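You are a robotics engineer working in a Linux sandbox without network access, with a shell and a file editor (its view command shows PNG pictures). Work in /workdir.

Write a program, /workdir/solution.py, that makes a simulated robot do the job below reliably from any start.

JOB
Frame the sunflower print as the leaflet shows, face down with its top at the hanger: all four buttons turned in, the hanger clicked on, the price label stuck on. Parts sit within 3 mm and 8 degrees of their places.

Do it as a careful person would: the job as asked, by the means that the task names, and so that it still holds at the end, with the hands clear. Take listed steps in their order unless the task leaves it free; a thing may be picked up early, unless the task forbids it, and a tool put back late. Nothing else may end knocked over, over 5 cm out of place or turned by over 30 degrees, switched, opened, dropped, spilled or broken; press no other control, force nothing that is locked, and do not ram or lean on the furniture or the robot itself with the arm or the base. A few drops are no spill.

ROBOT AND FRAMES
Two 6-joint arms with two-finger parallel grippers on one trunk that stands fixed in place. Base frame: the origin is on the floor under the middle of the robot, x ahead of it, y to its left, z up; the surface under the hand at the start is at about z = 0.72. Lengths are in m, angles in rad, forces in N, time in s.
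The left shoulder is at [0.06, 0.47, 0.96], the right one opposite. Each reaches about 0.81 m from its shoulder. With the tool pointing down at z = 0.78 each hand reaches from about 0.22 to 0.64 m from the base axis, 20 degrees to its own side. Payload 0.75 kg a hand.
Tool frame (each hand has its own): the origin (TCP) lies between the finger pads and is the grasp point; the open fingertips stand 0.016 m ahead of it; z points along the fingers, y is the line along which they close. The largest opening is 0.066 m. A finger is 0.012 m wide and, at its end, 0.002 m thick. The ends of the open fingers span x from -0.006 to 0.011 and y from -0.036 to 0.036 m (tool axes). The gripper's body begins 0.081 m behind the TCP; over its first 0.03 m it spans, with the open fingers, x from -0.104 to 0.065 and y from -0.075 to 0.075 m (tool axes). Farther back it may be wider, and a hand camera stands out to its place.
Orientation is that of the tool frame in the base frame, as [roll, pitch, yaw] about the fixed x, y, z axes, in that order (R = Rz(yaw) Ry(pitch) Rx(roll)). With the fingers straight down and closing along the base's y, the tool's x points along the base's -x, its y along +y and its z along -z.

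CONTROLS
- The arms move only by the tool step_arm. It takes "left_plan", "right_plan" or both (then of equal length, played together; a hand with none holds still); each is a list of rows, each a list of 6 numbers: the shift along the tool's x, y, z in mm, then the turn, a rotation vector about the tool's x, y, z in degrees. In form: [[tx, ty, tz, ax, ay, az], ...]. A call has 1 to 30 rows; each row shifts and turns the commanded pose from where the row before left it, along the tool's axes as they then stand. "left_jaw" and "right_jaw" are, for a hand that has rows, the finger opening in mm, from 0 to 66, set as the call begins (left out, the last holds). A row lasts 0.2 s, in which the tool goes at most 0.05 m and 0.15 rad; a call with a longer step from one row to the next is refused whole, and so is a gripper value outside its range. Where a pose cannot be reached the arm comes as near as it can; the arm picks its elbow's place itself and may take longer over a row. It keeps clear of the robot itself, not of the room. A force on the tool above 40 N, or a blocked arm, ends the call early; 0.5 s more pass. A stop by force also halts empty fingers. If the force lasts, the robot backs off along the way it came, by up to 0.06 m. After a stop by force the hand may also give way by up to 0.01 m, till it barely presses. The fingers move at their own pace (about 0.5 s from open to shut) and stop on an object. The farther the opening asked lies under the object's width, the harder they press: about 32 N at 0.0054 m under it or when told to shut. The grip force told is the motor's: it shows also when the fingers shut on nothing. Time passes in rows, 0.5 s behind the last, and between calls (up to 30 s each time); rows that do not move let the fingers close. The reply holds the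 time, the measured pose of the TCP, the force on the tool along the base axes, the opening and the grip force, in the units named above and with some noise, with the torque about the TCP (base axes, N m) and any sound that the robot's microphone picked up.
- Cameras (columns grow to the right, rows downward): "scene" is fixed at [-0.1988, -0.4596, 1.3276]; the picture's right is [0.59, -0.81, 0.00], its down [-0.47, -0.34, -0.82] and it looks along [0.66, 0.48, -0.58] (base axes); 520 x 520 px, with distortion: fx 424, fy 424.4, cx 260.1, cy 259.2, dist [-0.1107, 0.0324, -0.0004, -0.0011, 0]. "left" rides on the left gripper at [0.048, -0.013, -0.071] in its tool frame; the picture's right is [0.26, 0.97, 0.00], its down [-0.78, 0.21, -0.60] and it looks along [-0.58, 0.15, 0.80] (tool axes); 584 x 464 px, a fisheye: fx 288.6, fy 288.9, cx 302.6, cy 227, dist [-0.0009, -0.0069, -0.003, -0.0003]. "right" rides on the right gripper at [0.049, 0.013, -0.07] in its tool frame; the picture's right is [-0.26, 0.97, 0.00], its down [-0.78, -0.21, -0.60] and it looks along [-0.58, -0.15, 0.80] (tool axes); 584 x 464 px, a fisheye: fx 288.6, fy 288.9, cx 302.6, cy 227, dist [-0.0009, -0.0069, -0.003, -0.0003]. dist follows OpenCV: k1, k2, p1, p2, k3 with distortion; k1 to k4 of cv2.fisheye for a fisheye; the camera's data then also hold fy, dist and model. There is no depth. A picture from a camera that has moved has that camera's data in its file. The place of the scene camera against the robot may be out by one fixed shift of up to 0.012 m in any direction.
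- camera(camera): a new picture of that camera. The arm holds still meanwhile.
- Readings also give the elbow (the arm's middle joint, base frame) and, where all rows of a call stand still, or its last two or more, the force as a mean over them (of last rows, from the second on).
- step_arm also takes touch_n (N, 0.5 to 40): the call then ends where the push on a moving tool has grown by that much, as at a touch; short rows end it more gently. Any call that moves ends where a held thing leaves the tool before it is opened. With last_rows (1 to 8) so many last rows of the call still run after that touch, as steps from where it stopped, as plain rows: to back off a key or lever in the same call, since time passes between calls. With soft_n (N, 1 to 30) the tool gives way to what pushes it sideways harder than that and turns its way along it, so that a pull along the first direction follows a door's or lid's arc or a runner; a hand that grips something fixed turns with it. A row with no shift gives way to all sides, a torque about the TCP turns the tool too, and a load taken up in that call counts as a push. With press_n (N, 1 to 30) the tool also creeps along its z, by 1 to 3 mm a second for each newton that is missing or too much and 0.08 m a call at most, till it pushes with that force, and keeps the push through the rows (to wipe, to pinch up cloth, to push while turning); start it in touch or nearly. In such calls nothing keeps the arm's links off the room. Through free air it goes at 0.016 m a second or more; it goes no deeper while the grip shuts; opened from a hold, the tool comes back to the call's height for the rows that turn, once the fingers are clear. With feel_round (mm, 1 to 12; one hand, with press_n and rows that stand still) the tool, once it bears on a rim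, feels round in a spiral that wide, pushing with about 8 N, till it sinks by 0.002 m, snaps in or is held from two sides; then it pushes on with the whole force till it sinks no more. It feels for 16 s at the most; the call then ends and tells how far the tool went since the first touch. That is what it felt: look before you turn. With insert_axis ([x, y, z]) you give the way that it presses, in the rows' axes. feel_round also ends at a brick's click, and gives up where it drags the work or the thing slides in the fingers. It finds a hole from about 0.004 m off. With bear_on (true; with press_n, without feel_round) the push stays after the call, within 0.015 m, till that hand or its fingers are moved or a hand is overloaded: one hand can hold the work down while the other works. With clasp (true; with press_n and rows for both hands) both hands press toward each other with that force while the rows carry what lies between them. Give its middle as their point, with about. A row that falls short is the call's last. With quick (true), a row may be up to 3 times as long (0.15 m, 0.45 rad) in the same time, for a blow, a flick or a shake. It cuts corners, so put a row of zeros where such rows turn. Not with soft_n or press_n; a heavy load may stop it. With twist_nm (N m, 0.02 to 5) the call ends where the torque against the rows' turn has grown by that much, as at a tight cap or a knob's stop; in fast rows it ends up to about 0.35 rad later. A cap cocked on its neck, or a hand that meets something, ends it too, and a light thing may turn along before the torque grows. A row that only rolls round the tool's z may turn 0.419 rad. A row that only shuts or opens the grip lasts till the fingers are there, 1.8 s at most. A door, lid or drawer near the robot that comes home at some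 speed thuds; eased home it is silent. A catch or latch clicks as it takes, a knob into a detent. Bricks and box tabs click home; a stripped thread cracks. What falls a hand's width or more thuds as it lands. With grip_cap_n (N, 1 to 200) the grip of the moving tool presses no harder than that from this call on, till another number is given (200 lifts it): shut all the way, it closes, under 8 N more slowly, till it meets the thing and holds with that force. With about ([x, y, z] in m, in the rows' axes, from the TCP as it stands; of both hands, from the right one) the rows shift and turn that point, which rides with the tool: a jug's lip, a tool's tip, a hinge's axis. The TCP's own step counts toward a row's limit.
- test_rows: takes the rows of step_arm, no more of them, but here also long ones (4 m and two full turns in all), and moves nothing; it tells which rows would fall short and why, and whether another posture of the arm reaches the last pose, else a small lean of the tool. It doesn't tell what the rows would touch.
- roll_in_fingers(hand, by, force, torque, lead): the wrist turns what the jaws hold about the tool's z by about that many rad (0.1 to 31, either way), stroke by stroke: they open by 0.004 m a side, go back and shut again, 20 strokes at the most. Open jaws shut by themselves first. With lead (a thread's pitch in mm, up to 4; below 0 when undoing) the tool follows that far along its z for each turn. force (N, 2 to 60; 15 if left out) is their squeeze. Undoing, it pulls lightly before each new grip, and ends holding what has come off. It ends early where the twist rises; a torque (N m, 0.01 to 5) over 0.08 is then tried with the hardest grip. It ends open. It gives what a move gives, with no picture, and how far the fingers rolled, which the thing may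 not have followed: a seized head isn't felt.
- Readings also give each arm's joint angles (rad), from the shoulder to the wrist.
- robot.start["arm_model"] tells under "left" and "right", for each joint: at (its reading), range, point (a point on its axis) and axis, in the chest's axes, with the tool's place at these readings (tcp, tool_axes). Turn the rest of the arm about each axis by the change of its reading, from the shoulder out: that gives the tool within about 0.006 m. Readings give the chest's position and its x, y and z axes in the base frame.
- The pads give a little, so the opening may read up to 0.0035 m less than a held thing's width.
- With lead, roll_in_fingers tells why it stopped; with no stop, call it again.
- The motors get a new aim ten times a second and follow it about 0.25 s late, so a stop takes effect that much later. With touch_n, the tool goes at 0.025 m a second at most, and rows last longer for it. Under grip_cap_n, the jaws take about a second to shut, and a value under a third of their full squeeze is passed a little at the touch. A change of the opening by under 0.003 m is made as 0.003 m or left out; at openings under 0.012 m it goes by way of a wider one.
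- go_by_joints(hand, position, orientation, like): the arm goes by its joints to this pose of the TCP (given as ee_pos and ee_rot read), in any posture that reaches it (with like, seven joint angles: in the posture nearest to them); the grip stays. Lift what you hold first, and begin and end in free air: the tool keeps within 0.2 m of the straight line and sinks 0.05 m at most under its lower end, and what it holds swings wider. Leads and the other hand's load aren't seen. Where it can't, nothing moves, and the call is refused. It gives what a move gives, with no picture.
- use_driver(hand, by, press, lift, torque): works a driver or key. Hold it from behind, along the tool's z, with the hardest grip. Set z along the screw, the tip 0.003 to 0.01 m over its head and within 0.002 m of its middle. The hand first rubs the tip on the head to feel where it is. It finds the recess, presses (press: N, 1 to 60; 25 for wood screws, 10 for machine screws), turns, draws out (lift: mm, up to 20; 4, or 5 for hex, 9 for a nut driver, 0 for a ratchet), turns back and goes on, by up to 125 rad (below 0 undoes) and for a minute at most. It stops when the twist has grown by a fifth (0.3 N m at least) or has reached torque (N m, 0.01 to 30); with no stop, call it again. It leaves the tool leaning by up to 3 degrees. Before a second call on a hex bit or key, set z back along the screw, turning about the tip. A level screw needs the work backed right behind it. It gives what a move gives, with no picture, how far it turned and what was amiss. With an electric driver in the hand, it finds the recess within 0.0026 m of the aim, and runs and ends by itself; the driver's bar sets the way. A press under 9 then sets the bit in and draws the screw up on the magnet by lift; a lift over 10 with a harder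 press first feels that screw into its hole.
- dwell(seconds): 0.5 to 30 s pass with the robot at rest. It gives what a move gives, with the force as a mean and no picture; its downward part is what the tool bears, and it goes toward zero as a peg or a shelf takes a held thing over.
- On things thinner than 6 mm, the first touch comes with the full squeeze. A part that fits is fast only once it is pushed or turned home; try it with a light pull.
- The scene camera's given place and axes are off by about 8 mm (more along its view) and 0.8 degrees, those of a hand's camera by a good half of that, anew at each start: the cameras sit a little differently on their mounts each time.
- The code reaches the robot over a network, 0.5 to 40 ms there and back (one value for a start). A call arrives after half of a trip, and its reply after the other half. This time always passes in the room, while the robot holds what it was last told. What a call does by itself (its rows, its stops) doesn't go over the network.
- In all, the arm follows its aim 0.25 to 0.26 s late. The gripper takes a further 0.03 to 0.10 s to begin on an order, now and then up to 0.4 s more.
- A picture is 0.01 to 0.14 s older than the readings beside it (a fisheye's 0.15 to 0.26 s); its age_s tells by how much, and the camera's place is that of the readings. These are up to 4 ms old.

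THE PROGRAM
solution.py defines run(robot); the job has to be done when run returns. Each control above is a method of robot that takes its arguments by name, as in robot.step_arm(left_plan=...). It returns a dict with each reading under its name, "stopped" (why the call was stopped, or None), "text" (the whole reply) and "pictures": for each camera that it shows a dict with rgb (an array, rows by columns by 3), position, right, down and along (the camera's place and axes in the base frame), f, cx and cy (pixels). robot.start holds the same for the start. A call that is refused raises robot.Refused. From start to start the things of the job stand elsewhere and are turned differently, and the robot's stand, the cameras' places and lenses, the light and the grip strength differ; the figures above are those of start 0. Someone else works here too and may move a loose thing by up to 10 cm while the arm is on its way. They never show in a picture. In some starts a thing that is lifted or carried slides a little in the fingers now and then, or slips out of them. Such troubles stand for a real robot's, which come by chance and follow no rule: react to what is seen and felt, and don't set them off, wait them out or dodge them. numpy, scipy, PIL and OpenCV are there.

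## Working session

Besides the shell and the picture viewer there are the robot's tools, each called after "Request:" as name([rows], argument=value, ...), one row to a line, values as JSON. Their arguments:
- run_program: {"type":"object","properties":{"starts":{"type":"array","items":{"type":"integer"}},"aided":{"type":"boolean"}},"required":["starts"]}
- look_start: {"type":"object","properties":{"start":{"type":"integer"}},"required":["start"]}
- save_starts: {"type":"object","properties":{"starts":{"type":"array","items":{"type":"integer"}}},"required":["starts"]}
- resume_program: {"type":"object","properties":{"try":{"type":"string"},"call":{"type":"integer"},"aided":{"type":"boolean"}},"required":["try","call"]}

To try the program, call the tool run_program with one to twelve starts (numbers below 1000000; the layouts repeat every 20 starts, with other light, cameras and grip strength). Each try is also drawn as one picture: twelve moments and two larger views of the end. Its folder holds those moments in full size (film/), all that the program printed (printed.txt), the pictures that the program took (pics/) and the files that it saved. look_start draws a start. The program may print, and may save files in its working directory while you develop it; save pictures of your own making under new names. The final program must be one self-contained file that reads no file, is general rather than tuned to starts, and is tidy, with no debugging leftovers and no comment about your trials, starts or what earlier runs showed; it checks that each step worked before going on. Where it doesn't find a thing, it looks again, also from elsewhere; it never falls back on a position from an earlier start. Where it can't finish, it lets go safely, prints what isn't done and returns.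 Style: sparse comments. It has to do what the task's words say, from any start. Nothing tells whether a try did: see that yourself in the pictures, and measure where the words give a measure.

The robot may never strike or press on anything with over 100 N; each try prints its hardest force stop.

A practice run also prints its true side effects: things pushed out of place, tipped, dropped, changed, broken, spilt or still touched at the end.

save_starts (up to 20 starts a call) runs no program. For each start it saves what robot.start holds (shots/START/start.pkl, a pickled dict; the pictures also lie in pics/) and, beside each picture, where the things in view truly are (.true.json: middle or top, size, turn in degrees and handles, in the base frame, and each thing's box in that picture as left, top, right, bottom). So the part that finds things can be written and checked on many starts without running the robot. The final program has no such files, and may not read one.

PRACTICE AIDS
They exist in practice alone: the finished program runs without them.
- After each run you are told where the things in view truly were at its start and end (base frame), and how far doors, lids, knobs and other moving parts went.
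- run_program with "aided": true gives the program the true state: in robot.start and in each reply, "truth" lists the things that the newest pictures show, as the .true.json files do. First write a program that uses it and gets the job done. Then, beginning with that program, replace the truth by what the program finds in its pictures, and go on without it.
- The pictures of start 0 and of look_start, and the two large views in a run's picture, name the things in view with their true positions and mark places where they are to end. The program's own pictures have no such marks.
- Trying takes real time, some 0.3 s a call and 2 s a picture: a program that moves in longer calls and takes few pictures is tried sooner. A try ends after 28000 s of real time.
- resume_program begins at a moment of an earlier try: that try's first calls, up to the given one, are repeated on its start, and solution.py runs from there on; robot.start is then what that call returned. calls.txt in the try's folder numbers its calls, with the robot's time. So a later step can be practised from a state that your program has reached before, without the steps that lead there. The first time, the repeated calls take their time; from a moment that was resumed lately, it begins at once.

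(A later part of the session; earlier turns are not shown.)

```bash
cd /workdir && ls && wc -l src/*.py && cat src/a_geom.py src/b_arm.py
```

```text
__pycache__
build.sh
dev
devlib.py
ed.py
err13.pkl
fake.py
from.sh
kept.py
kl.py
lib.py
n.sh
notes.sh
pics
runs
shots
sim.py
solution.py
src
src_v1
src_v2
src_v3
src_v4
start0
strip.py
sum.py
t1.py
t10.py
t11.py
t12.py
t13.py
t14.py
t15.py
t16.py
t17.py
t18.py
t19.py
t2.py
t20.py
t21.py
t22.py
t23.py
t24.py
t25.py
t26.py
t27.py
t28.py
t29.py
t3.py
t30.py
t31.py
t32.py
t33.py
t34.py
t35.py
t36.py
t37.py
t38.py
t39.py
t4.py
t40.py
t41.py
t42.py
t43.py
t44.py
t45.py
t46.py
t47.py
t48.py
t49.py
t5.py
t50.py
t51.py
t52.py
t53.py
t54.py
t55.py
t56.py
t57.py
t58.py
t59.py
t6.py
t7.py
t8.py
t9.py
tile.py
truth.py
v
  134 src/a_geom.py
  341 src/b_arm.py
  269 src/c_vision.py
  275 src/d_things.py
  256 src/e_job.py
  305 src/f_sheets.py
   60 src/g_buttons.py
  181 src/h_hanger.py
  186 src/i_label.py
   85 src/z_run.py
 2092 total
"""Frame the sunflower print with two arms, guided by the cameras on their hands."""
import itertools
from contextlib import suppress

import cv2
import numpy as np
from scipy.sparse.csgraph import dijkstra
from scipy.spatial import cKDTree
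from scipy.spatial.transform import Rotation

MM = 0.001
DEG = np.pi / 180
TABLE = 0.72
X, Y, Z = np.eye(3)


class Trouble(Exception):
    """A step did not go as it should."""


# ---------------------------------------------------------------- geometry

def length(v):
    return np.linalg.norm(v, axis=-1)


def unit(v):
    v = np.asarray(v, float)
    return v / (length(v)[..., None] + 1e-12)


def pose(R=np.eye(3), p=(0, 0, 0)):
    T = np.eye(4)
    T[:3, :3], T[:3, 3] = R, p
    return T


def shift(x=0.0, y=0.0, z=0.0):
    return pose(p=(x, y, z))


def turn(vector):
    return pose(Rotation.from_rotvec(vector).as_matrix())


def flat(x, y, yaw, z=TABLE):
    return shift(x, y, z) @ turn(Z * yaw)


def yaw_of(T):
    return np.arctan2(T[1, 0], T[0, 0])


def wrap(angle):
    return (angle + np.pi) % (2 * np.pi) - np.pi


def facing(z, y, p=(0, 0, 0)):
    z = unit(z)
    x = unit(np.cross(y, z))
    return pose(np.c_[x, np.cross(z, x), z], p)


def heading(azimuth, elevation):
    return np.array([np.cos(azimuth) * np.cos(elevation), np.sin(azimuth) * np.cos(elevation), np.sin(elevation)])


def inv(T):
    return pose(T[:3, :3].T, -T[:3, :3].T @ T[:3, 3])


def apply(T, P):
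    return np.asarray(P, float) @ T[:3, :3].T + T[:3, 3]


def nudge(T, step):
    return T @ shift(*step[:3]) @ turn(step[3:])


def change(A, B):
    D = inv(A) @ B
    return np.r_[D[:3, 3], Rotation.from_matrix(D[:3, :3]).as_rotvec()]


def between(poses, step):
    """Poses at even steps along straight lines through the given ones."""
    way = []
    for a, b in zip(poses, poses[1:]):
        whole = change(a, b)
        n = int(max(length(whole[:3]), 0.15 * length(whole[3:])) / step) + 1
        way += [nudge(a, whole * (k + 1) / n) for k in range(n)]
    return way


def about(point, vector):
    return shift(*point) @ turn(vector) @ shift(*-np.asarray(point))


def adjoint(T):
    R = T[:3, :3]
    return np.block([[R, np.cross(T[:3, 3], R.T).T], [np.zeros((3, 3)), R]])


def spin(axis, angle):
    i, j = (axis + 1) % 3, (axis + 2) % 3
    R = np.zeros(np.shape(angle) + (3, 3))
    R[..., axis, axis] = 1
    R[..., i, i] = R[..., j, j] = np.cos(angle)
    R[..., j, i], R[..., i, j] = np.sin(angle), -np.sin(angle)
    return R


def slab(near, far):
    """Corners of a solid between two sections (z, x0, x1, y0, y1) given in mm."""
    return MM * np.array([[[(x, y, s[0]) for y in s[3:5]] for x in s[1:3]] for s in (near, far)])


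def block(x0, x1, y0, y1, z0, z1):
    return slab((z0, x0, x1, y0, y1), (z1, x0, x1, y0, y1))


def skin(solid, step):
    """Points spread over the surface of a solid."""
    counts = [int(np.ceil(length(np.diff(solid, axis=k)).max() / step)) + 1 for k in range(3)]
    weights = [np.linspace((1, 0), (0, 1), n) for n in counts]
    points = np.einsum('ia,jb,kc,abcx->ijkx', *weights, solid)
    outer = np.ones(counts, bool)
    outer[1:-1, 1:-1, 1:-1] = False
    return points[outer]


def outside(solid, P):
    """How far points lie outside an upright block."""
    return np.maximum(solid[0, 0, 0] - P, P - solid[1, 1, 1]).max(-1)


# ---------------------------------------------------------------- the arms

UPPER, CRANK, FORE, HAND = np.hypot(0.3, 0.06), np.arctan2(0.06, 0.3), 0.3, 0.2
LOWEST = np.array([-2.0, -1.7, 0.6, -2.98, 0.25, -2.98])
HIGHEST = np.array([2.0, 1.15, 2.95, 2.98, 2.12, 2.98])
EFFORT = np.array([1.0, 1.0, 1.0, 0.5, 0.5, 0.3])
PULSE_GAIN = np.array([0.4, 0.8, 0.5, 0.35, 0.35, 0.35])
PULSE_FLOOR = np.array([1.2, 1.3, 1.5, 0.4, 0.4, 0.4])
STIFFNESS = np.array([200.0, 200.0, 250.0, 45.0, 60.0, 10.0])
OPEN = 66 * MM
TIP = MM * np.array([4.0, 0.0, 16.0])

FINGER = [(16, -1.5, 9.5, 0, 2), (-26, -17, 17, 3, 20), (-55, -26, 33, 6, 31), (-81, -26, 33, 6, 42)]
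PALM = [block(-32, 32, -75, 75, -115, -81), block(-104, 0, -28, 28, -150, -81),
        block(0, 66, -38, 38, -140, -72), block(-35, 35, -40, 40, -215, -115)]
FOREARM = block(-32, 32, -42, 42, -30, 300)
BLINKERS = [block(-26, 12, 31, 75, -40, 17), block(-26, 12, -75, -31, -40, 17)]
PEDESTAL = block(-75, 75, -75, 75, -240, 40)
DECK = block(-400, 182, -700, 700, 600, 842)


def hand_solids(gap):
    finger = [slab(a, b) + Y * gap / 2 for a, b in zip(FINGER, FINGER[1:])]
    return finger + [part * (1, -1, 1) for part in finger] + PALM


def lowest(T):
    """Midway between the fingertips' corners that lie lowest in this pose."""
    return TIP - X * 5.5 * MM * np.clip(20 * T[2, 0], -1, 1)


def links(shoulder, q):
    """Place and axes of forearm and hand, for one set of joint angles or for many."""
    q = np.moveaxis(np.asarray(q), -1, 0)
    base = spin(2, q[0])
    elbow = shoulder + UPPER * (base @ spin(1, q[1] + CRANK))[..., 2]
    fore = base @ spin(1, q[1] + q[2])
    hand = fore @ spin(2, q[3]) @ spin(1, q[4]) @ spin(2, q[5])
    return fore, elbow, hand, elbow + FORE * fore[..., 2] + HAND * hand[..., 2]


def forward(shoulder, q):
    return pose(*links(shoulder, q)[2:])


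def backward(shoulder, T):
    w = T[:3, 3] - HAND * T[:3, 2] - shoulder
    bend = np.arccos(np.clip((w @ w - UPPER ** 2 - FORE ** 2) / (2 * UPPER * FORE), -1, 1))
    lean = np.arctan2(np.hypot(w[0], w[1]), w[2]) - np.arctan2(FORE * np.sin(bend), UPPER + FORE * np.cos(bend))
    swing = np.arctan2(w[1], w[0])
    M = (spin(2, swing) @ spin(1, lean + bend)).T @ T[:3, :3]
    return np.array([swing, lean - CRANK, bend + CRANK, np.arctan2(M[1, 2], M[0, 2]),
                     np.arccos(np.clip(M[2, 2], -1, 1)), np.arctan2(M[2, 1], -M[2, 0])])


def leeway(q):
    return np.minimum(q - LOWEST, HIGHEST - q).min(-1)


def passable(path):
    """Whether the joints can go on from the first of these angles through the others."""
    return leeway(np.array(path[1:])).min() > -0.07 and np.abs(np.diff(path, axis=0)).max() < 0.6


class Arm:
    """One arm. Poses are those of the real fingers: the readings corrected by what the camera has shown."""

    def __init__(self, robot, side, things):
        self.robot, self.side, self.things = robot, side, things
        self.sign = 1 if side == 'left' else -1
        self.shoulder = np.array([0.06, 0.47 * self.sign, 0.96])
        self.bias, self.floor = np.zeros(6), np.zeros((2, 6))
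        self.other = self.load = self.source = None
        self.casts, self.level = [], 188.0
        self.jaw, self.snapped = OPEN, False
        self.read(robot.start)
        self.lens = inv(self.told) @ camera_pose(robot.start['pictures'][side])
        self.aim = self.told
        self.forget()

    def forget(self):
        """Drop the calibration."""
        self.offset, self.fingers, self.mount, self.outline = np.zeros(6), np.eye(4), self.lens, None

    def read(self, reply):
        side = self.side
        self.told = pose(Rotation.from_euler('xyz', reply[side + '_ee_rot']).as_matrix(), reply[side + '_ee_pos'])
        self.raw = backward(self.shoulder, self.told)
        self.gap = reply[side + '_finger_gap']

    @property
    def q(self):
        return self.raw + self.offset

    @property
    def pose(self):
        return self.at(self.q)

    def at(self, q):
        return forward(self.shoulder, q) @ self.fingers

    def joints(self, T):
        return backward(self.shoulder, T @ inv(self.fingers))

    def solids(self):
        fore, elbow = links(self.shoulder, self.q)[:2]
        return [apply(self.pose, part) for part in hand_solids(self.gap)] + [apply(pose(fore, elbow), FOREARM)]

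    def hull(self):
        return cKDTree(np.concatenate([skin(part, 0.025) for part in self.solids()]))

    def clearance(self, Q, skip=(), jaw=None, alone=False):
        """Least distance of arm and load from the room and the other arm, for each set of joint angles."""
        fore, elbow, hand, tcp = links(self.shoulder, np.atleast_2d(Q))
        local = [skin(part, 0.025) for part in hand_solids(self.jaw if jaw is None else jaw)]
        thing, grip = self.load or (None, None)
        if thing:
            local += [apply(grip, skin(part, 0.025)) for part in thing.solids]
        local = apply(self.fingers, np.concatenate(local))
        P = np.concatenate([local @ hand.transpose(0, 2, 1) + tcp[:, None],
                            skin(FOREARM, 0.05) @ fore.transpose(0, 2, 1) + elbow[:, None]], 1).astype(np.float32)
        room = P[..., 2].min(1) - TABLE
        blocks = [(t.pose, part) for t in self.things if t.known and t is not thing and t not in skip
                  for part in t.bulk]
        blocks += [(pose(p=arm.shoulder), PEDESTAL) for arm in (self, self.other)] + [(shift(), DECK)]
        for T, part in blocks:
            room = np.minimum(room, outside(part, apply(inv(T), P)).min(1))
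        if alone:
            return room
        return np.minimum(room, self.other.hull().query(P, distance_upper_bound=0.08)[0].min(1) - 0.015)

    def sync(self):
        """Make the commanded pose a known one."""
        for x, z in ((0, 0), (10, 10), (-10, 10), (20, 30)):
            T = shift(x * MM, 0, z * MM) @ forward(self.shoulder, self.raw - self.drag(self.q)[0])
            try:
                self.hear(self.robot.go_by_joints(hand=self.side, position=T[:3, 3].tolist(),
                                                  orientation=Rotation.from_matrix(T[:3, :3]).as_euler('xyz').tolist()))
            except self.robot.Refused:
                continue
            self.aim = T
            return
        raise Trouble('the %s arm is stuck' % self.side)

    def hear(self, reply):
        self.read(reply)
        self.other.read(reply)
        if any(line.startswith('heard') and 'snap' in line for line in reply['text'].splitlines()):
            self.snapped = self.other.snapped = True

    def play(self, aims, jaw=None):
        """Send joint aims as rows. Tells whether all of them ran."""
        self.jaw = self.jaw if jaw is None else jaw
        rows, poses = [], [self.aim]
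        for q in aims:
            last = poses[-1]
            whole = change(last, forward(self.shoulder, q - self.offset))
            parts = int(max(length(whole[:3]) / 0.048, length(whole[3:]) / 0.145)) + 1
            poses += [nudge(last, whole * (k + 1) / parts) for k in range(parts)]
        for a, b in zip(poses, poses[1:]):
            rows.append((change(a, b) / np.repeat([MM, DEG], 3)).tolist())
        for k in range(0, len(rows), 30):
            try:
                reply = self.robot.step_arm(**{self.side + '_plan': rows[k:k + 30], self.side + '_jaw': self.jaw / MM})
            except self.robot.Refused as refusal:
                raise Trouble('the %s arm refused a move: %s' % (self.side, refusal)) from refusal
            self.hear(reply)
            self.aim = poses[min(k + 30, len(rows))]
            if reply['stopped'] or 'out of reach' in reply['text']:
                self.sync()
                return False
        return True

    def drag(self, q):
        """How far the joints sag past their aims at these angles, and how far friction holds them back."""
        fore, _, hand, tcp = links(np.zeros(3), q)
        reach, lever = length((tcp - 0.1 * hand[:, 2])[:2]), np.cross(hand[:, 2], -Z)
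        sag = [-1.4, 60 * reach - 2, 3, 10 * lever @ fore[:, 2], 6 * lever @ fore @ spin(2, q[3])[:, 1], 0]
        return MM * np.array(sag) + self.bias, MM * np.array([2.5, 7 + 28 * reach, 6.8, 1.8, 3.3, 2.5])

    def follow(self, path, jaw=None, free=True):
        """Run through joint angles, each aim led by the friction that the joint has to overcome.
        Moves through free air also refine the estimate of the sag."""
        path = np.array([self.q] + list(path))
        ahead = path[np.minimum(np.arange(1, len(path)) + 1, len(path) - 1)]
        behind = path[np.maximum(np.arange(1, len(path)) - 3, 0)]
        lead = np.tanh((ahead - behind) / (3 * MM))
        sag, friction = np.moveaxis([self.drag(q) for q in path[1:]], 1, 0)
        aims = path[1:] - sag + friction * lead
        done = self.play(list(aims) + [aims[-1], path[-1] - sag[-1]], jaw)
        if done and free:
            self.bias += 0.4 * np.clip(self.q - path[-1], -0.012, 0.012) * np.abs(lead[-1])
        return done

    def line(self, goal, step=0.01, jaw=None, free=True):
        return self.through(between([self.pose, goal], step), jaw, free)

    def through(self, poses, jaw=None, free=True):
        path = [self.joints(T) for T in poses]
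        if not passable([self.q, *path]):
            raise Trouble('the %s arm cannot follow that line' % self.side)
        return self.follow(path, jaw, free)

    def jacobian(self, point=TIP):
        q = self.q
        return np.array([apply(self.at(q + 1e-4 * e), point) - apply(self.at(q), point) for e in np.eye(6)]).T / 1e-4

    def strain(self, force):
        """How far the joints' aims must lie past their angles for the fingertips to push with that force."""
        give = force @ self.jacobian() / STIFFNESS
        return give + np.clip(give, -self.drag(self.q)[1], self.drag(self.q)[1])

    def press(self, forces):
        """Push down where the fingertips rest, harder and harder until something snaps."""
        rest = self.q - self.drag(self.q)[0]
        for force in forces:
            if not self.play([rest + self.strain(-Z * force)] * 5) or self.snapped:
                break
        self.play([rest] * 2)

    def grip(self, jaw, rows=3):
        self.play([self.q - self.drag(self.q)[0]] * rows, jaw)

    def settle(self, goal, point=TIP, within=0.5 * MM, tries=8):
        """Work a point of the hand onto its place by short pulses, which move a sticking joint a little."""
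        for _ in range(tries):
            q, miss = self.q, apply(goal, point) - apply(self.pose, point)
            wrist = (self.joints(goal) - q)[3:]
            wrist[np.abs(wrist) < 6 * MM] = 0
            if length(miss) < within and not wrist.any():
                break
            J = self.jacobian(point)
            want = np.r_[np.linalg.solve(J[:, :3], miss - J[:, 3:] @ wrist), wrist]
            step = np.clip(want, -0.02, 0.02) * (np.abs(want) * length(J.T) > within / 2.5)
            step[3:] = np.clip(wrist, -0.02, 0.02)
            way, (sag, friction) = ((step > 0).astype(int), np.arange(6)), self.drag(q)
            pulse = np.sign(step) * np.maximum(PULSE_FLOOR * friction + self.floor[way], 0) + step / PULSE_GAIN
            if not self.play([q - sag + pulse, q - sag + step]):
                break
            short = np.abs(step) - (self.q - q) * np.sign(step)
            self.floor[way] = np.clip(self.floor[way] + np.clip(0.5 * short / PULSE_GAIN, -0.004, 0.004), -0.012, 0.012)

    def route(self, goal, margin, skip=()):
        """Corners of a free way in joint space, from a roadmap whose edges are checked on demand."""
        ends = np.array([self.q, goal])
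        slack = np.maximum(margin - self.clearance(ends, skip) + 2 * MM, 0)

        def free(a, b):
            Q = np.linspace(a, b, int(length((b - a) * EFFORT) / 0.03) + 3)
            near = np.exp(-length((Q[:, None] - ends) * EFFORT) / 0.15) @ slack
            return (self.clearance(Q, skip) > margin - near).all()

        if free(*ends):
            return ends
        random = np.random.default_rng(0)
        for spread in (0.25, 0.5, 0.9):
            mix = random.uniform(size=(150, 1))
            nodes = mix * ends[0] + (1 - mix) * ends[1] + random.normal(size=(150, 6)) * spread
            nodes = nodes[leeway(nodes) > 0]
            nodes = np.r_[ends, nodes[self.clearance(nodes, skip) > margin + 0.01]]
            cost = length((nodes[:, None] - nodes) * EFFORT) + 0.1
            cost[0, 1] = cost[1, 0] = np.inf
            sound = set()
            for _ in range(120):
                far, before = dijkstra(cost, indices=1, return_predecessors=True)
                if np.isinf(far[0]):
                    break
                way = [0]
                while way[-1] != 1:
                    way.append(before[way[-1]])
                for a, b in zip(way, way[1:]):
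                    if (a, b) not in sound and not free(nodes[a], nodes[b]):
                        cost[a, b] = cost[b, a] = np.inf
                        break
                    sound.add((a, b))
                else:
                    return nodes[way]
        raise Trouble('no free way for the %s arm' % self.side)

    def travel(self, goal, jaw=None, margin=0.02, skip=()):
        self.jaw = self.jaw if jaw is None else jaw
        if leeway(goal) < -0.05:
            raise Trouble('the %s arm cannot reach that far' % self.side)
        for _ in range(2):
            corners = self.route(goal, margin, skip)
            path, pace = [], 0.07 if self.load else 0.1
            for a, b in zip(corners, corners[1:]):
                n = int(length((b - a) * np.maximum(EFFORT, 0.8)) / pace * 1.25) + 2
                s = np.arange(1, n + 1) / n
                path += list(a + (s - 0.1 * np.sin(2 * np.pi * s))[:, None] * (b - a))
            if self.follow(path) or np.abs(self.q - goal).max() < 0.06:
                return
        raise Trouble('the %s arm was stopped on its way' % self.side)

    def park(self):
        home = self.joints(facing(-Z, Y, (0.3, 0.38 * self.sign, 0.99)))
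        if np.abs(self.q - home).max() > 0.1:
            self.travel(home)

    def ease(self, poses, skip=(), jaw=None, margin=0.008):
        """How comfortably the arm passes through these poses; below zero if it cannot."""
        Q = np.array([self.joints(T) for T in poses])
        spare = leeway(Q).min()
        if spare < 0 or np.abs(np.diff(Q, axis=0)).max(initial=0) > 1.5:
            return -1.0
        room = self.clearance(Q, skip, jaw, alone=True).min() - margin
        return min(spare, 0.5) + 15 * min(room, 0.02) if room > 0 else room

    def look(self):
        return View(self, self.robot.camera(camera=self.side)['pictures'][self.side])

    def vantage(self, points, azimuth, elevation, distance, roll=None, skip=(), margin=0.02):
        """Joint angles from which the camera has a free view of some points, as nearly from that direction as can be."""
        camera = inv(self.fingers) @ self.mount
        sight = inv(facing(SIGHT, Y, camera[:3, 3]))
        points = np.atleast_2d(points)
        middle, wanted, now = points.mean(0), heading(azimuth, elevation), self.q
        rival, options = self.other.hull(), []
        for da, de, far in itertools.product((0, -20, 20, -45, 45, -80, 80), (0, -12, 12, -25), (1, 1.25, 1.6)):
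            way = heading(azimuth + da * DEG, elevation + de * DEG)
            eye = middle + way * distance * far
            if rival.query(np.linspace(eye, middle + 0.04 * way, 12))[0].min() < 0.02:
                continue
            for angle in np.arange(0, 360, 30) * DEG:
                T = facing(-way, heading(angle, 0), eye) @ sight
                q = self.joints(T)
                if leeway(q) > 0:
                    rays = unit(apply(inv(T @ camera), points))
                    hidden = shadowed(apply(inv(T), points), camera[:3, 3], BLINKERS)
                    hidden |= (rays[:, 2] < 0.6) | (np.abs(rays[:, 1]) > 0.65)
                    cost = 2.5 * length(way - wanted) + 1.5 * (far - 1) + 3 * max(0.25 - leeway(q), 0) + 4 * hidden.mean()
                    cost += 0.15 * length((q - now) * EFFORT) + (0 if roll is None else 0.3 * abs(q[5] - roll))
                    options.append((cost, q))
        Q = np.array([q for _, q in sorted(options, key=lambda option: option[0])])
        for k in range(0, len(Q), 40):
            free = self.clearance(Q[k:k + 40], skip) > margin
            if free.any():
                return Q[k + free.argmax()]
        raise Trouble('the %s camera finds no place to look from' % self.side)
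```

```bash
cd /workdir && cat src/c_vision.py src/d_things.py
```

```text
# ---------------------------------------------------------------- seeing

WOOD = np.array([225.0, 188.0, 120.0])
SIGHT = unit((-0.24, 0.0, 1.0))
FINGER_LINES = MM * np.array([[(8.9, 0.01, 16.2), (-1.1, -0.21, 15.75)], [(-0.77, -0.35, 17.7), (-23.0, 5.83, -43.3)],
                              [(16.64, 20.18, -26.3), (7.74, 1.19, 17.7)]])


def camera_pose(picture):
    u, _, v = np.linalg.svd(np.c_[picture['right'], picture['down'], picture['along']])
    return pose(u @ v, picture['position'])


def sample(image, uv):
    flat_uv = uv.reshape(-1, uv.shape[-2], 2).astype(np.float32)
    out = cv2.remap(image, flat_uv, None, cv2.INTER_LINEAR, borderMode=cv2.BORDER_REPLICATE)
    return out.reshape(uv.shape[:-1] + image.shape[2:])


def ramp(value, low, high):
    return np.clip((value - low) / (high - low), 0, 1)


def strung(a, b, step=3 * MM, trim=0.04):
    """Points along an edge, and its direction at each."""
    s = np.linspace(trim, 1 - trim, max(int(length(b - a) / step), 3))[:, None]
    return a + s * (b - a), np.tile(unit(b - a), (len(s), 1))


def shadowed(P, eye, solids):
    """Which points are hidden from the eye by upright blocks."""
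    low, high = (np.array([part[k, k, k] for part in solids]) for k in (0, 1))
    ray = np.where(np.abs(eye - P) < 1e-9, 1e-9, eye - P)[:, None]
    a, b = (low + 2e-4 - P[:, None]) / ray, (high - 2e-4 - P[:, None]) / ray
    enter, leave = np.minimum(a, b).max(2), np.maximum(a, b).min(2)
    return ((leave > np.maximum(enter, 0)) & (enter < 1)).any(1)


class View:
    """A picture from a hand's fisheye camera, with its colours set by those of the table."""

    def __init__(self, arm, picture):
        self.arm = arm
        self.focal = np.array([picture['f'], picture.get('fy', picture['f'])])
        self.centre = np.array([picture['cx'], picture['cy']])
        self.bend = np.r_[picture['dist'][3::-1], 1.0]
        self.raw = backward(arm.shoulder, camera_pose(picture) @ inv(arm.lens))
        self.gap = arm.gap
        self.rival = arm.other.solids()
        self.rgb = np.asarray(picture['rgb'], np.float32)
        self.place()
        self.balance()

    def balance(self):
        """The colour cast is learnt from the camera's first pictures; the brightness is set anew for each."""
        arm, smooth = self.arm, cv2.GaussianBlur(self.rgb, (0, 0), 2)[self.free] + 1
        r, g, b = np.log(smooth / np.median(arm.casts or [WOOD], axis=0)).T
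        slack, burnt = 1 if arm.casts else 2.2, smooth[:, 0] > 248
        wood = (np.abs(b - g) < 0.16 * slack) & ((np.abs(r - g) < 0.07 * slack) | burnt) & (smooth[:, 1] > 110)
        if (wood & ~burnt).sum() > 15000 and len(arm.casts) < 7:
            colour = np.median(smooth[wood & ~burnt], axis=0)
            arm.casts.append(colour / colour[1])
        if wood.sum() > 4000:
            arm.level = np.median(smooth[wood, 1])
        cast = np.median(arm.casts or [WOOD], axis=0)
        self.rgb *= np.float32(WOOD / cast * cast[1] / arm.level)

    def place(self):
        arm = self.arm
        q = self.raw + arm.offset
        self.pose = forward(arm.shoulder, q) @ arm.mount
        rows, columns = self.rgb.shape[:2]
        mask = np.zeros((rows, columns), np.uint8)
        cv2.circle(mask, (columns // 2, rows // 2), columns // 2, 1, -1)
        mask[:4] = mask[-4:] = mask[:, :4] = mask[:, -4:] = 0
        own = [apply(arm.at(q), part) for part in hand_solids(self.gap)[:6]]
        for part in own + self.rival:
            P = apply(inv(self.pose), skin(part, 0.01))
            P = P[P[:, 2] > 0.2 * length(P)]
            if len(P) > 3:
                cv2.fillConvexPoly(mask, cv2.convexHull(self.pixels(P).round().astype(np.int32)), 0)
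        self.free = cv2.erode(mask, np.ones((5, 5), np.uint8)) > 0

    def colours(self):
        """Brightness relative to the table, and the logarithms of red and blue over green."""
        r, g, b = np.moveaxis(cv2.GaussianBlur(self.rgb, (0, 0), 1) + 4, -1, 0)
        return g / WOOD[1], np.log(r / g), np.log(b / g)

    def pixels(self, P):
        side = np.hypot(P[..., 0], P[..., 1]) + 1e-12
        angle = np.arctan2(side, P[..., 2])
        radius = angle * np.polyval(self.bend, np.minimum(angle ** 2, 2.5))
        return P[..., :2] * (radius / side)[..., None] * self.focal + self.centre

    def project(self, P):
        return self.pixels(apply(inv(self.pose), P))

    def sees(self, uv):
        return sample(self.free.astype(np.float32), uv) > 0.99

    def crossings(self, image, P, D, sign, reach):
        """Find the edges near the camera-frame points P, running along D, that brighten to the side given by sign."""
        uv = self.pixels(P)
        along = unit(self.pixels(P + D * MM) - uv)
        across = along[:, ::-1] * (1, -1)
        s = np.arange(-reach - 1.5, reach + 1.6, 0.5)
        line = uv[:, None] + s[:, None] * across[:, None]
        profile = sum(sample(image, line + k * along[:, None]) for k in (-1.2, 0, 1.2)) / 3
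        rise = (profile[:, 4:] - profile[:, :-4]) * sign[:, None]
        peak = (rise[:, 1:-1] >= rise[:, :-2]) & (rise[:, 1:-1] > rise[:, 2:])
        worth = peak * np.sqrt(np.maximum(rise[:, 1:-1], 0)) * (1 - 0.4 * (s[3:-3] / reach) ** 2)
        row, k = np.arange(len(uv)), worth.argmax(1)
        a, b, c = rise[row, k], rise[row, k + 1], rise[row, k + 2]
        at = s[k + 3] + 0.25 * np.clip((a - c) / np.minimum(a - 2 * b + c, -1e-6), -1, 1)
        return uv, across, at, b * (worth[row, k] > 0)

    def equations(self, image, T, P, D, sign, reach, faint):
        """Normal equations for a step of the camera-frame pose T toward the edges seen, and the share that fits."""
        C = apply(T, P)
        uv, across, at, rise = self.crossings(image, C, D @ T[:3, :3].T, sign, reach)
        slope = np.stack([((self.pixels(C + 1e-5 * e) - uv) * across).sum(1) for e in T[:3, :3].T], 1) / 1e-5
        J = np.c_[slope, np.cross(P, slope)]
        weight = ramp(rise, faint, 4 * faint) / (1 + (at / max(reach / 4, 0.5)) ** 2)
        return J.T @ (J * weight[:, None]), J.T @ (at * weight), (rise > faint) & (np.abs(at) < 1)

    def clues(self, thing, reach, blockers=()):
        T = inv(self.pose) @ thing.pose
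        eye = inv(T)[:3, 3]
        P, D, sign = thing.edges(eye)
        if not len(P):
            return np.zeros((6, 6)), np.zeros(6), np.zeros(0, bool)
        keep = ~shadowed(P, eye, thing.solids) & self.sees(self.pixels(apply(T, P)))
        for other in blockers:
            if other is not thing:
                B = inv(other.pose) @ thing.pose
                keep &= ~shadowed(apply(B, P), apply(B, eye), other.solids)
        if keep.sum() < 6:
            return np.zeros((6, 6)), np.zeros(6), np.zeros(0, bool)
        image = self.rgb @ np.float32(thing.shade(eye))
        return self.equations(image, T, P[keep], D[keep], sign[keep], reach, thing.faint)


def fit(thing, views, spread, reaches=(6, 4, 3, 2, 2), blockers=()):
    """Move the thing's pose onto its edges in the views. Returns the share of them that are seen where they belong."""
    start, prior = thing.pose, np.diag(np.asarray(spread, float) ** -2)
    for reach in np.repeat(reaches, 2):
        A, b, hits = zip(*(view.clues(thing, reach, blockers) for view in views))
        thing.firmness = sum(A) + prior
        thing.pose = nudge(thing.pose, np.linalg.solve(thing.firmness, sum(b) - prior @ change(start, thing.pose)))
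    hits = np.concatenate(hits)
    return hits.sum() / max(len(hits), thing.least)


def likeliest(fits):
    """Of fits that begin with their shares, the best; the first, which is the expected one, wins a near tie."""
    return max(fits, key=lambda option: np.sum(option[0]) + 0.05 * (option is fits[0]))


def fit_together(things, spreads, own, other, reaches=(10, 6, 4, 3, 2, 1.5)):
    """Fit things in the views of both hands. The other hand's camera is placed by what it sees."""
    n, origin = len(things), things[0].pose
    starts, eye, drift = [thing.pose for thing in things], other.pose, np.zeros(6)
    prior = np.diag(np.concatenate([*spreads, np.repeat([3 * MM, 0.01], 3)]) ** -2)
    for reach in np.repeat(reaches, 2):
        A, hits = prior.copy(), [[] for _ in things]
        b = -prior @ np.concatenate([change(T, thing.pose) for T, thing in zip(starts, things)] + [drift])
        for (k, thing), view in itertools.product(enumerate(things), (own, other)):
            J = np.eye(6, 6 * n + 6, 6 * k)
            J[:, -6:] = adjoint(inv(thing.pose) @ origin) * (view is other)
            firmness, pull, hit = view.clues(thing, reach, things)
            A, b = A + J.T @ firmness @ J, b + J.T @ pull
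            hits[k].extend(hit)
        steps = np.linalg.solve(A, b).reshape(-1, 6)
        for thing, step in zip(things, steps):
            thing.pose = nudge(thing.pose, step)
        drift += steps[-1]
        other.pose = origin @ inv(nudge(origin, drift)) @ eye
    return [sum(hit) / max(len(hit), thing.least) for hit, thing in zip(hits, things)]


def search(thing, views, centre, radius, yaws, grid=3 * MM, seen=0.25):
    """Best place on the table for the thing's pattern of coloured marks, and how well it scores from 0 to 1."""
    P, weight = thing.marks()
    border = int(length(P[:, :2]).max() / grid) + 2
    nx, ny = (2 * int(r / grid) + 1 for r in np.broadcast_to(radius, 2))
    xs, ys = (c + grid * (np.arange(n + 2 * border) - border - n // 2) for c, n in zip(centre, (nx, ny)))
    tints = [np.dstack([thing.tint(view.colours()) * view.free, view.free]).astype(np.float32) for view in views]
    layers = {}
    for z in set(P[:, 2]):
        plane = np.stack(np.broadcast_arrays(xs[:, None], ys, TABLE + z), -1)
        layers[z] = sum(sample(tint, view.project(plane)) for tint, view in zip(tints, views))
    best = (-1.0, None)
    for yaw in yaws:
        cells = np.rint(apply(turn(Z * yaw), P)[:, :2] / grid).astype(int) + border
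        sums = np.zeros((2, nx, ny, 2), np.float32)
        for (i, j), z, w in zip(cells, P[:, 2], weight):
            sums[int(w < 0)] += abs(w) * layers[z][i:i + nx, j:j + ny]
        enough = seen * len(views) * np.array([weight[weight > 0].sum(), -weight[weight < 0].sum()])
        share = sums[..., 0] / np.maximum(sums[..., 1], enough[:, None, None])
        score = cv2.GaussianBlur(share[0] - share[1], (3, 3), 0)
        i, j = np.unravel_index(score.argmax(), score.shape)
        if score[i, j] > best[0]:
            best = (score[i, j], flat(xs[i + border], ys[j + border], yaw))
    return best


def finger_mount(arm, views):
    """Where the camera sits relative to the fingers, from their outline in the mean of several pictures."""
    view = views[-1]
    image = 16 * np.sqrt(np.mean([v.rgb.mean(2) for v in views], axis=0))
    lines = [strung(*((line + Y * view.gap / 2) * (1, s, 1)), step=1.5 * MM) + (-s,)
             for s in (1, -1) for line in FINGER_LINES]
    P, D = (np.concatenate([line[k] for line in lines]) for k in (0, 1))
    sign = np.concatenate([[line[2]] * len(line[0]) for line in lines])
    start = inv(shift(-2 * MM, 0, 2 * MM) @ arm.lens)
    steps = MM * np.array(list(itertools.product(np.arange(-18, 19, 1.5), range(-15, 16), np.arange(-21, 22, 1.5))))
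    C = apply(start, P[::3] + steps[:, None])
    uv = view.pixels(C)
    across = unit(view.pixels(C + D[::3] @ start[:3, :3].T * MM) - uv)[..., ::-1] * (1, -1) * sign[::3, None]
    smooth = cv2.GaussianBlur(image, (0, 0), 1.5)
    contrast = np.sqrt(np.maximum(sample(smooth, uv + 2.5 * across) - sample(smooth, uv - 2.5 * across), 0))
    T = start @ shift(*steps[contrast.mean(1).argmax()])
    prior = np.diag(np.repeat([5 * MM, 0.1 * DEG], 3) ** -2)
    for reach in (6, 6, 4, 3, 2, 2):
        A, b, hits = view.equations(image, T, P, D, sign, reach, 6)
        T = nudge(T, np.linalg.solve(A + prior, b - prior @ change(start, T)))
    note('fingers', hits.mean(), change(arm.lens, inv(T)) / MM)
    if hits.mean() < 0.6:
        raise Trouble('the %s camera does not make out its fingers' % arm.side)
    return inv(T)


def calibrate(arms, sightings, frame):
    """Set the joint offsets, camera mounts and the frame's place that best explain the sightings of the frame.
    Returns the largest error left, in standard deviations."""
    spread = np.r_[np.tile(np.repeat([0.02, 5 * MM], 6), 2), 0.1, 0.1, 0.3]
    slack = np.diag(np.repeat([0.4 * MM, 1.5 * MM], 3) ** 2)
    roots = [np.linalg.cholesky(np.linalg.inv(slack + np.linalg.inv(firmness))).T for *_, firmness in sightings]

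    def unpack(x):
        return ({arm: (x[12 * k:12 * k + 6], nudge(arm.lens, x[12 * k + 6:12 * k + 12])) for k, arm in enumerate(arms)},
                flat(*frame.centre[:2] + x[24:26], yaw_of(frame.pose) + x[26]))

    def errors(x):
        model, place = unpack(x)
        out = [root @ change(seen, inv(forward(arm.shoulder, raw + model[arm][0]) @ model[arm][1]) @ place)
               for root, (arm, raw, seen, _) in zip(roots, sightings)]
        for arm in arms:
            if arm.outline is not None:
                out.append(change(np.eye(4), model[arm][1] @ inv(arm.outline)) / np.repeat([1 * MM, 6 * MM], 3))
        return np.array(out)

    x = np.zeros(len(spread))
    for k in range(6):
        e = errors(x)
        J = np.stack([(errors(x + 1e-6 * d) - e) / 1e-6 for d in np.eye(len(x))], -1)
        weight = 1 / np.sqrt(1 + (length(e)[:, None] / 5) ** 2 * (k > 1))
        J, e = (J * weight[..., None]).reshape(-1, len(x)), (e * weight).ravel()
        x -= np.linalg.solve(J.T @ J + np.diag(spread ** -2), J.T @ e + x * spread ** -2)
    worst = length(errors(x)).max()
    note('calibrated', length(errors(x)).round(1))
    model, frame.pose = unpack(x)
    for arm in arms:
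        arm.offset, arm.mount = model[arm]
        if arm.outline is not None:
            arm.fingers = arm.mount @ inv(arm.outline)
    return worst


# ---------------------------------------------------------------- the things

def corners(width, height, z, y=0.0):
    return MM * np.array([(sx * width / 2, y + sy * height / 2, z) for sx, sy in ((-1, -1), (1, -1), (1, 1), (-1, 1))])


def outline(points, step=3 * MM):
    """Points and directions round a polygon, which runs anticlockwise when seen from above."""
    P, D = zip(*(strung(a, b, step) for a, b in zip(points, np.roll(points, -1, axis=0))))
    return np.concatenate(P), np.concatenate(D)


def ring(outer, inner, z0, z1):
    (W, H), (w, h) = np.array(outer) / 2, np.array(inner) / 2
    return [block(-W, -w, -H, H, z0, z1), block(w, W, -H, H, z0, z1),
            block(-W, W, -H, -h, z0, z1), block(-W, W, h, H, z0, z1)]


def pattern(inside, around):
    inside, around = np.concatenate(inside), np.concatenate(around)
    return np.r_[inside, around].round(4), np.r_[np.ones(len(inside)), -np.ones(len(around))]


class Thing:
    """Something on the table: its pose, the blocks it is made of, and how it shows in a picture."""
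    contrast, faint, least = (-1 / 3,) * 3, 8, 40

    def __init__(self, name, solids, T=None):
        self.name, self.solids, self.bulk = name, solids, solids
        self.pose, self.known = T, T is not None

    @property
    def centre(self):
        return self.pose[:3, 3]

    def stand(self, T):
        self.pose, self.known = T, True

    def shade(self, eye):
        """Weights of red, green and blue that make it brighter than what is around it."""
        return self.contrast


class Frame(Thing):
    OUTER, REBATE, WINDOW, TOP, LIP = (150.9, 201.0), (103.3, 153.15), (92.0, 141.9), 16.0, 5.7
    least = 300
    PLATE = corners(48.3, 14.25, 16.2, -91.6)

    def __init__(self):
        Thing.__init__(self, 'frame', ring(self.OUTER, self.REBATE, 0, self.TOP)
                       + ring(self.OUTER, self.WINDOW, 0, self.LIP))
        self.bulk = [block(-76, 76, -101, 101, 0, 28)]
        self.filled = []

    @property
    def floor(self):
        """Height of what lies in the rebate."""
        return self.LIP * MM + sum(sheet.thickness for sheet in self.filled)

    def edges(self, eye):
        rims = [(corners(*self.OUTER, self.TOP), 0.2, -1, 0, 1), (corners(*self.OUTER, 0), 0, 1, -2, 0),
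                (self.PLATE, 0, -1, 0, -1)]
        rims.append((corners(*self.REBATE, self.TOP), 0.0, -1, -0.2 - 0.1 * len(self.filled), 1))
        if not self.filled:
            rims += [(corners(*self.WINDOW, self.LIP), 0.0, -1, -0.7, 1), (corners(*self.WINDOW, 0), 0, -1, 0, -1)]
        found = []
        for points, above, outer_sign, below, inner_sign in rims:
            P, D = outline(points)
            outward = (unit(eye - P) * np.cross(D, Z)).sum(1)
            sign = outer_sign * (outward > above) + inner_sign * (outward <= below)
            found.append(np.c_[P, D, sign][sign != 0])
        found = np.concatenate(found)
        return found[:, :3], found[:, 3:6], found[:, 6]

    def tint(self, colours):
        bright, red, blue = colours
        return ramp(bright, 0.68, 0.55) * ramp(blue - red, -0.3, -0.15)

    def marks(self):
        rail = outline(corners(127, 177, self.TOP), 0.008)[0]
        plate = (np.abs(rail[:, 0]) < 0.024) & (rail[:, 1] < 0)
        return pattern([rail[~plate]], [rail[plate], rail[plate], outline(corners(180, 230, self.TOP), 0.016)[0],
                                        outline(corners(66, 116, self.TOP), 0.01)[0]])


class Button(Thing):
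    """x from its rivet along its tab, which carries a fin."""
    contrast, faint, least = (0, 1, -1), 6, 20

    def __init__(self, side, x, y, parked):
        Thing.__init__(self, side + ' button', [block(5, 17, -1.5, 1.5, 1.5, 11)])
        self.seat = flat(x * MM, y * MM, parked * DEG, Frame.TOP * MM)

    def edges(self, eye):
        side = MM * np.array([(-3, -4.6, 1.5), (16, -3.8, 1.5)])
        rivet = MM * np.array([2.9 * heading(-angle, 0) + 2 * Z for angle in np.arange(0, 360, 45) * DEG])
        P, D = (np.concatenate(part) for part in zip(strung(*side, MM), strung(*side[::-1] * (1, -1, 1), MM), outline(rivet)))
        return P, D, np.ones(len(P))


class Holder(Thing):
    """The block that a sheet stands in; when it is empty, its slot shows."""

    def __init__(self, name):
        Thing.__init__(self, 'holder of the ' + name, [block(-62, 62, -34, 34, 0, 22)])
        self.home = None

    def tint(self, colours):
        return ramp(colours[0] / cv2.morphologyEx(colours[0], cv2.MORPH_CLOSE, np.ones((11, 11))), 0.7, 0.4)

    def marks(self):
        slot = MM * np.array([(x, 0, 22) for x in range(-48, 49, 6)])
        return pattern([slot], [outline(corners(116, 14, 22), 0.008)[0]])


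class Sheet(Thing):
    """Glass, mat, print or backing: x across, y toward the top, z out of the face."""
    SIZE = (102.0, 152.0)
    UPRIGHT = shift(z=82 * MM) @ turn(X * np.pi / 2)

    def __init__(self, name, thickness, contrast, tint, window=None, laid=(0.5, 0.5, -0.4)):
        half = thickness / 2
        Thing.__init__(self, name, ring(self.SIZE, window, -half, half) if window else [block(-51, 51, -76, 76, -half, half)])
        self.thickness, self.contrast, self.tint, self.window = thickness * MM, contrast, tint, window
        self.holder, self.arm, self.laid = Holder(name), None, laid
        self.least, self.faint = 180 if window else 100, 5

    def stand(self, T):
        self.pose, self.holder.pose = T @ self.UPRIGHT, T
        self.known = self.holder.known = True

    def edges(self, eye):
        P, D = outline(corners(*self.SIZE, 0))
        if self.window:
            inner = outline(corners(*self.window, 0)[::-1])
            P, D = np.r_[P, inner[0]], np.r_[D, inner[1]]
        beside = ((eye - P) * np.cross(D, Z)).sum(1) > 0
        up, clear = np.sign(eye[2]), np.abs(unit(eye - P)[:, 2]) > 0.3
        P = P + np.outer(np.where(beside, -up, up) * self.thickness / 2, Z)
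        return P[clear], D[clear], np.full(clear.sum(), up)

    def marks(self):
        def standing(xs, zs):
            return MM * np.array([(x, 0, z) for x in xs for z in zs])
        heights = (45, 70, 95, 120, 150)
        inside = [standing((-43, 43), heights), standing((-22, 0, 22), (150,))]
        around = [standing((-60, 60), heights), standing((-40, -13, 13, 40), (168,))]
        (around if self.window else inside).append(standing((-22, 22), (45, 70, 95, 120)))
        return pattern(inside, around)


class Print(Sheet):
    """Its face shows a picture within a white border."""

    def shade(self, eye):
        return (-1, 1, 0) if eye[2] > 0 else self.contrast

    def edges(self, eye):
        if eye[2] < 0:
            return Sheet.edges(self, eye)
        P, D = outline(corners(94, 144, 1))
        clear = unit(eye - P)[:, 2] > 0.3
        return P[clear], D[clear], np.ones(clear.sum())


def glass_tint(colours):
    bright, red, blue = colours
    return ramp(red + 0.4 * blue, -0.07, -0.12) * ramp(blue, -0.08, -0.16) * ramp(blue, -0.75, -0.6) * ramp(bright, 0.4, 0.5)


def mat_tint(colours):
    bright, red, blue = colours
    return ramp(bright, 0.55, 0.68) * ramp(abs(red + 0.02), 0.14, 0.08) * ramp(abs(blue + 0.05), 0.16, 0.1)


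def print_tint(colours):
    bright, red, blue = colours
    return ramp(bright, 0.2, 0.4) * np.maximum(ramp(red, -0.15, -0.25) * ramp(blue, -0.15, -0.05), ramp(blue, -0.8, -1.0))


def backing_tint(colours):
    bright, red, blue = colours
    return ramp(bright, 0.72, 0.6) * ramp(red, 0.22, 0.29) * ramp(blue, -0.75, -0.6)


class Feeder(Thing):
    """The label's feeder; the label lies on it, with its lower end past the front."""
    HEIGHT = 75.0

    def __init__(self):
        Thing.__init__(self, 'label feeder', [block(-60, 60, -59, 59, 0, self.HEIGHT)])

    def tint(self, colours):
        bright, red, blue = colours
        return ramp(bright, 0.6, 0.8) * ramp(blue, -0.22, -0.14)

    def marks(self):
        return pattern([outline(corners(40, 65, self.HEIGHT, -45), 0.008)[0]],
                       [outline(corners(62, 87, self.HEIGHT, -45), 0.008)[0]])


class Leaflet(Thing):
    def __init__(self):
        Thing.__init__(self, 'leaflet', [block(-210, 210, -97 + 0.5 * z, 97, 0, z + 34) for z in range(0, 265, 33)])

    def tint(self, colours):
        bright, red, blue = colours
        return ramp(bright, 0.6, 0.75) * ramp(abs(red - 0.04), 0.1, 0.06) * ramp(abs(blue + 0.13), 0.14, 0.08)

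    def marks(self):
        def face(xs, zs):
            return MM * np.array([(x, 0.5 * z - 97, z) for x in xs for z in zs])
        across = np.linspace(-200, 200, 15)
        return pattern([face(across, (8, 60, 120)), face((-200, 200), (30, 90, 150))],
                       [face(across, (0,)) - 0.012 * Y, face((-224, 224), (8, 30, 60, 90, 120, 150))])


def brass(colours):
    bright, red, blue = colours
    return ramp(blue + 0.5 * red, -0.5, -0.72) * ramp(red, 0.0, 0.1)


class Hanger(Thing):
    """x along its plate, z from the pegs toward the bridge."""
    ON_SIDE = shift(z=5 * MM) @ turn(X * np.pi / 2)
    contrast, faint, least = (0.45, 0, -1), 5, 40

    def __init__(self):
        Thing.__init__(self, 'picture hanger', [block(-20, 20, -5, 5, 0, 1.5), block(-11, 11, -5, 5, 9.5, 11),
                                                block(-11, -9, -5, 5, 0, 11), block(9, 11, -5, 5, 0, 11)])
        self.bulk, self.tint = [block(-20, 20, -5, 5, -6, 11)], brass

    def edges(self, eye):
        found = []
        for part, axis, i, j in itertools.product(self.solids, range(3), (0, 1), (0, 1)):
            a, b = np.moveaxis(part, axis, 2)[i, j]
            faces = np.delete([Z, X, Y], axis, 0) * [[2 * i - 1], [2 * j - 1]]
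            if np.prod(faces @ (eye - a)) < 0 and length(b - a) > 3 * MM:
                P, D = strung(a, b, MM, 0.1)
                left = unit(np.cross(eye - P, D))
                sign = -np.sign(left @ faces.sum(0))
                beside = P - 0.6 * MM * left * sign[:, None]
                clear = ~shadowed(beside + 0.05 * unit(P - eye), eye, self.solids)
                found.append(np.c_[P, D, sign][clear])
        found = np.concatenate(found)
        return found[:, :3], found[:, 3:6], found[:, 6]

    def marks(self):
        plate = [(x, -0.7, z) for x in (-18, -14, -5, 5, 14, 18) for z in (4, 7)]
        bridge = [(x, y, z) for x, y in ((-10, -6), (-9, -10), (0, -10), (9, -10), (10, -6)) for z in (4, 7)]
        beside = MM * np.array([(x, y, 5) for x in (-19, 19) for y in (-9, -12)])
        return pattern([MM * np.array(plate + bridge)], [outline(corners(60, 40, 5, -4), 0.008)[0], beside])


class Label(Thing):
    """x across, y toward its red heading, z out of its face. Its lower third, the tab, bends when it is held."""
    SIZE = (50.0, 75.0)
    ON_FEEDER = shift(0, -45 * MM, 75.3 * MM)
    CREASE, HEAD = -12.5 * MM * Y, 37.5 * MM * Y
    contrast, least, held = (0.3, 0, 0.7), 50, False

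    def __init__(self):
        Thing.__init__(self, 'price label', [block(-25, 25, -37.5, 37.5, -0.2, -0.1)])

    def tab(self, bend):
        return about(self.CREASE, -X * bend)

    def edges(self, eye):
        band = strung(*MM * np.array([(25, 22.5, 0), (-25, 22.5, 0)]), 2 * MM)
        P, D = (np.concatenate(part) for part in zip(outline(corners(*self.SIZE, 0), 2 * MM), band))
        tab = P[:, 1] < self.CREASE[1] + 2 * MM
        clear = (unit(eye - P)[:, 2] > 0.3) & ~(tab & self.held)
        return P[clear], D[clear], np.ones(clear.sum())
```

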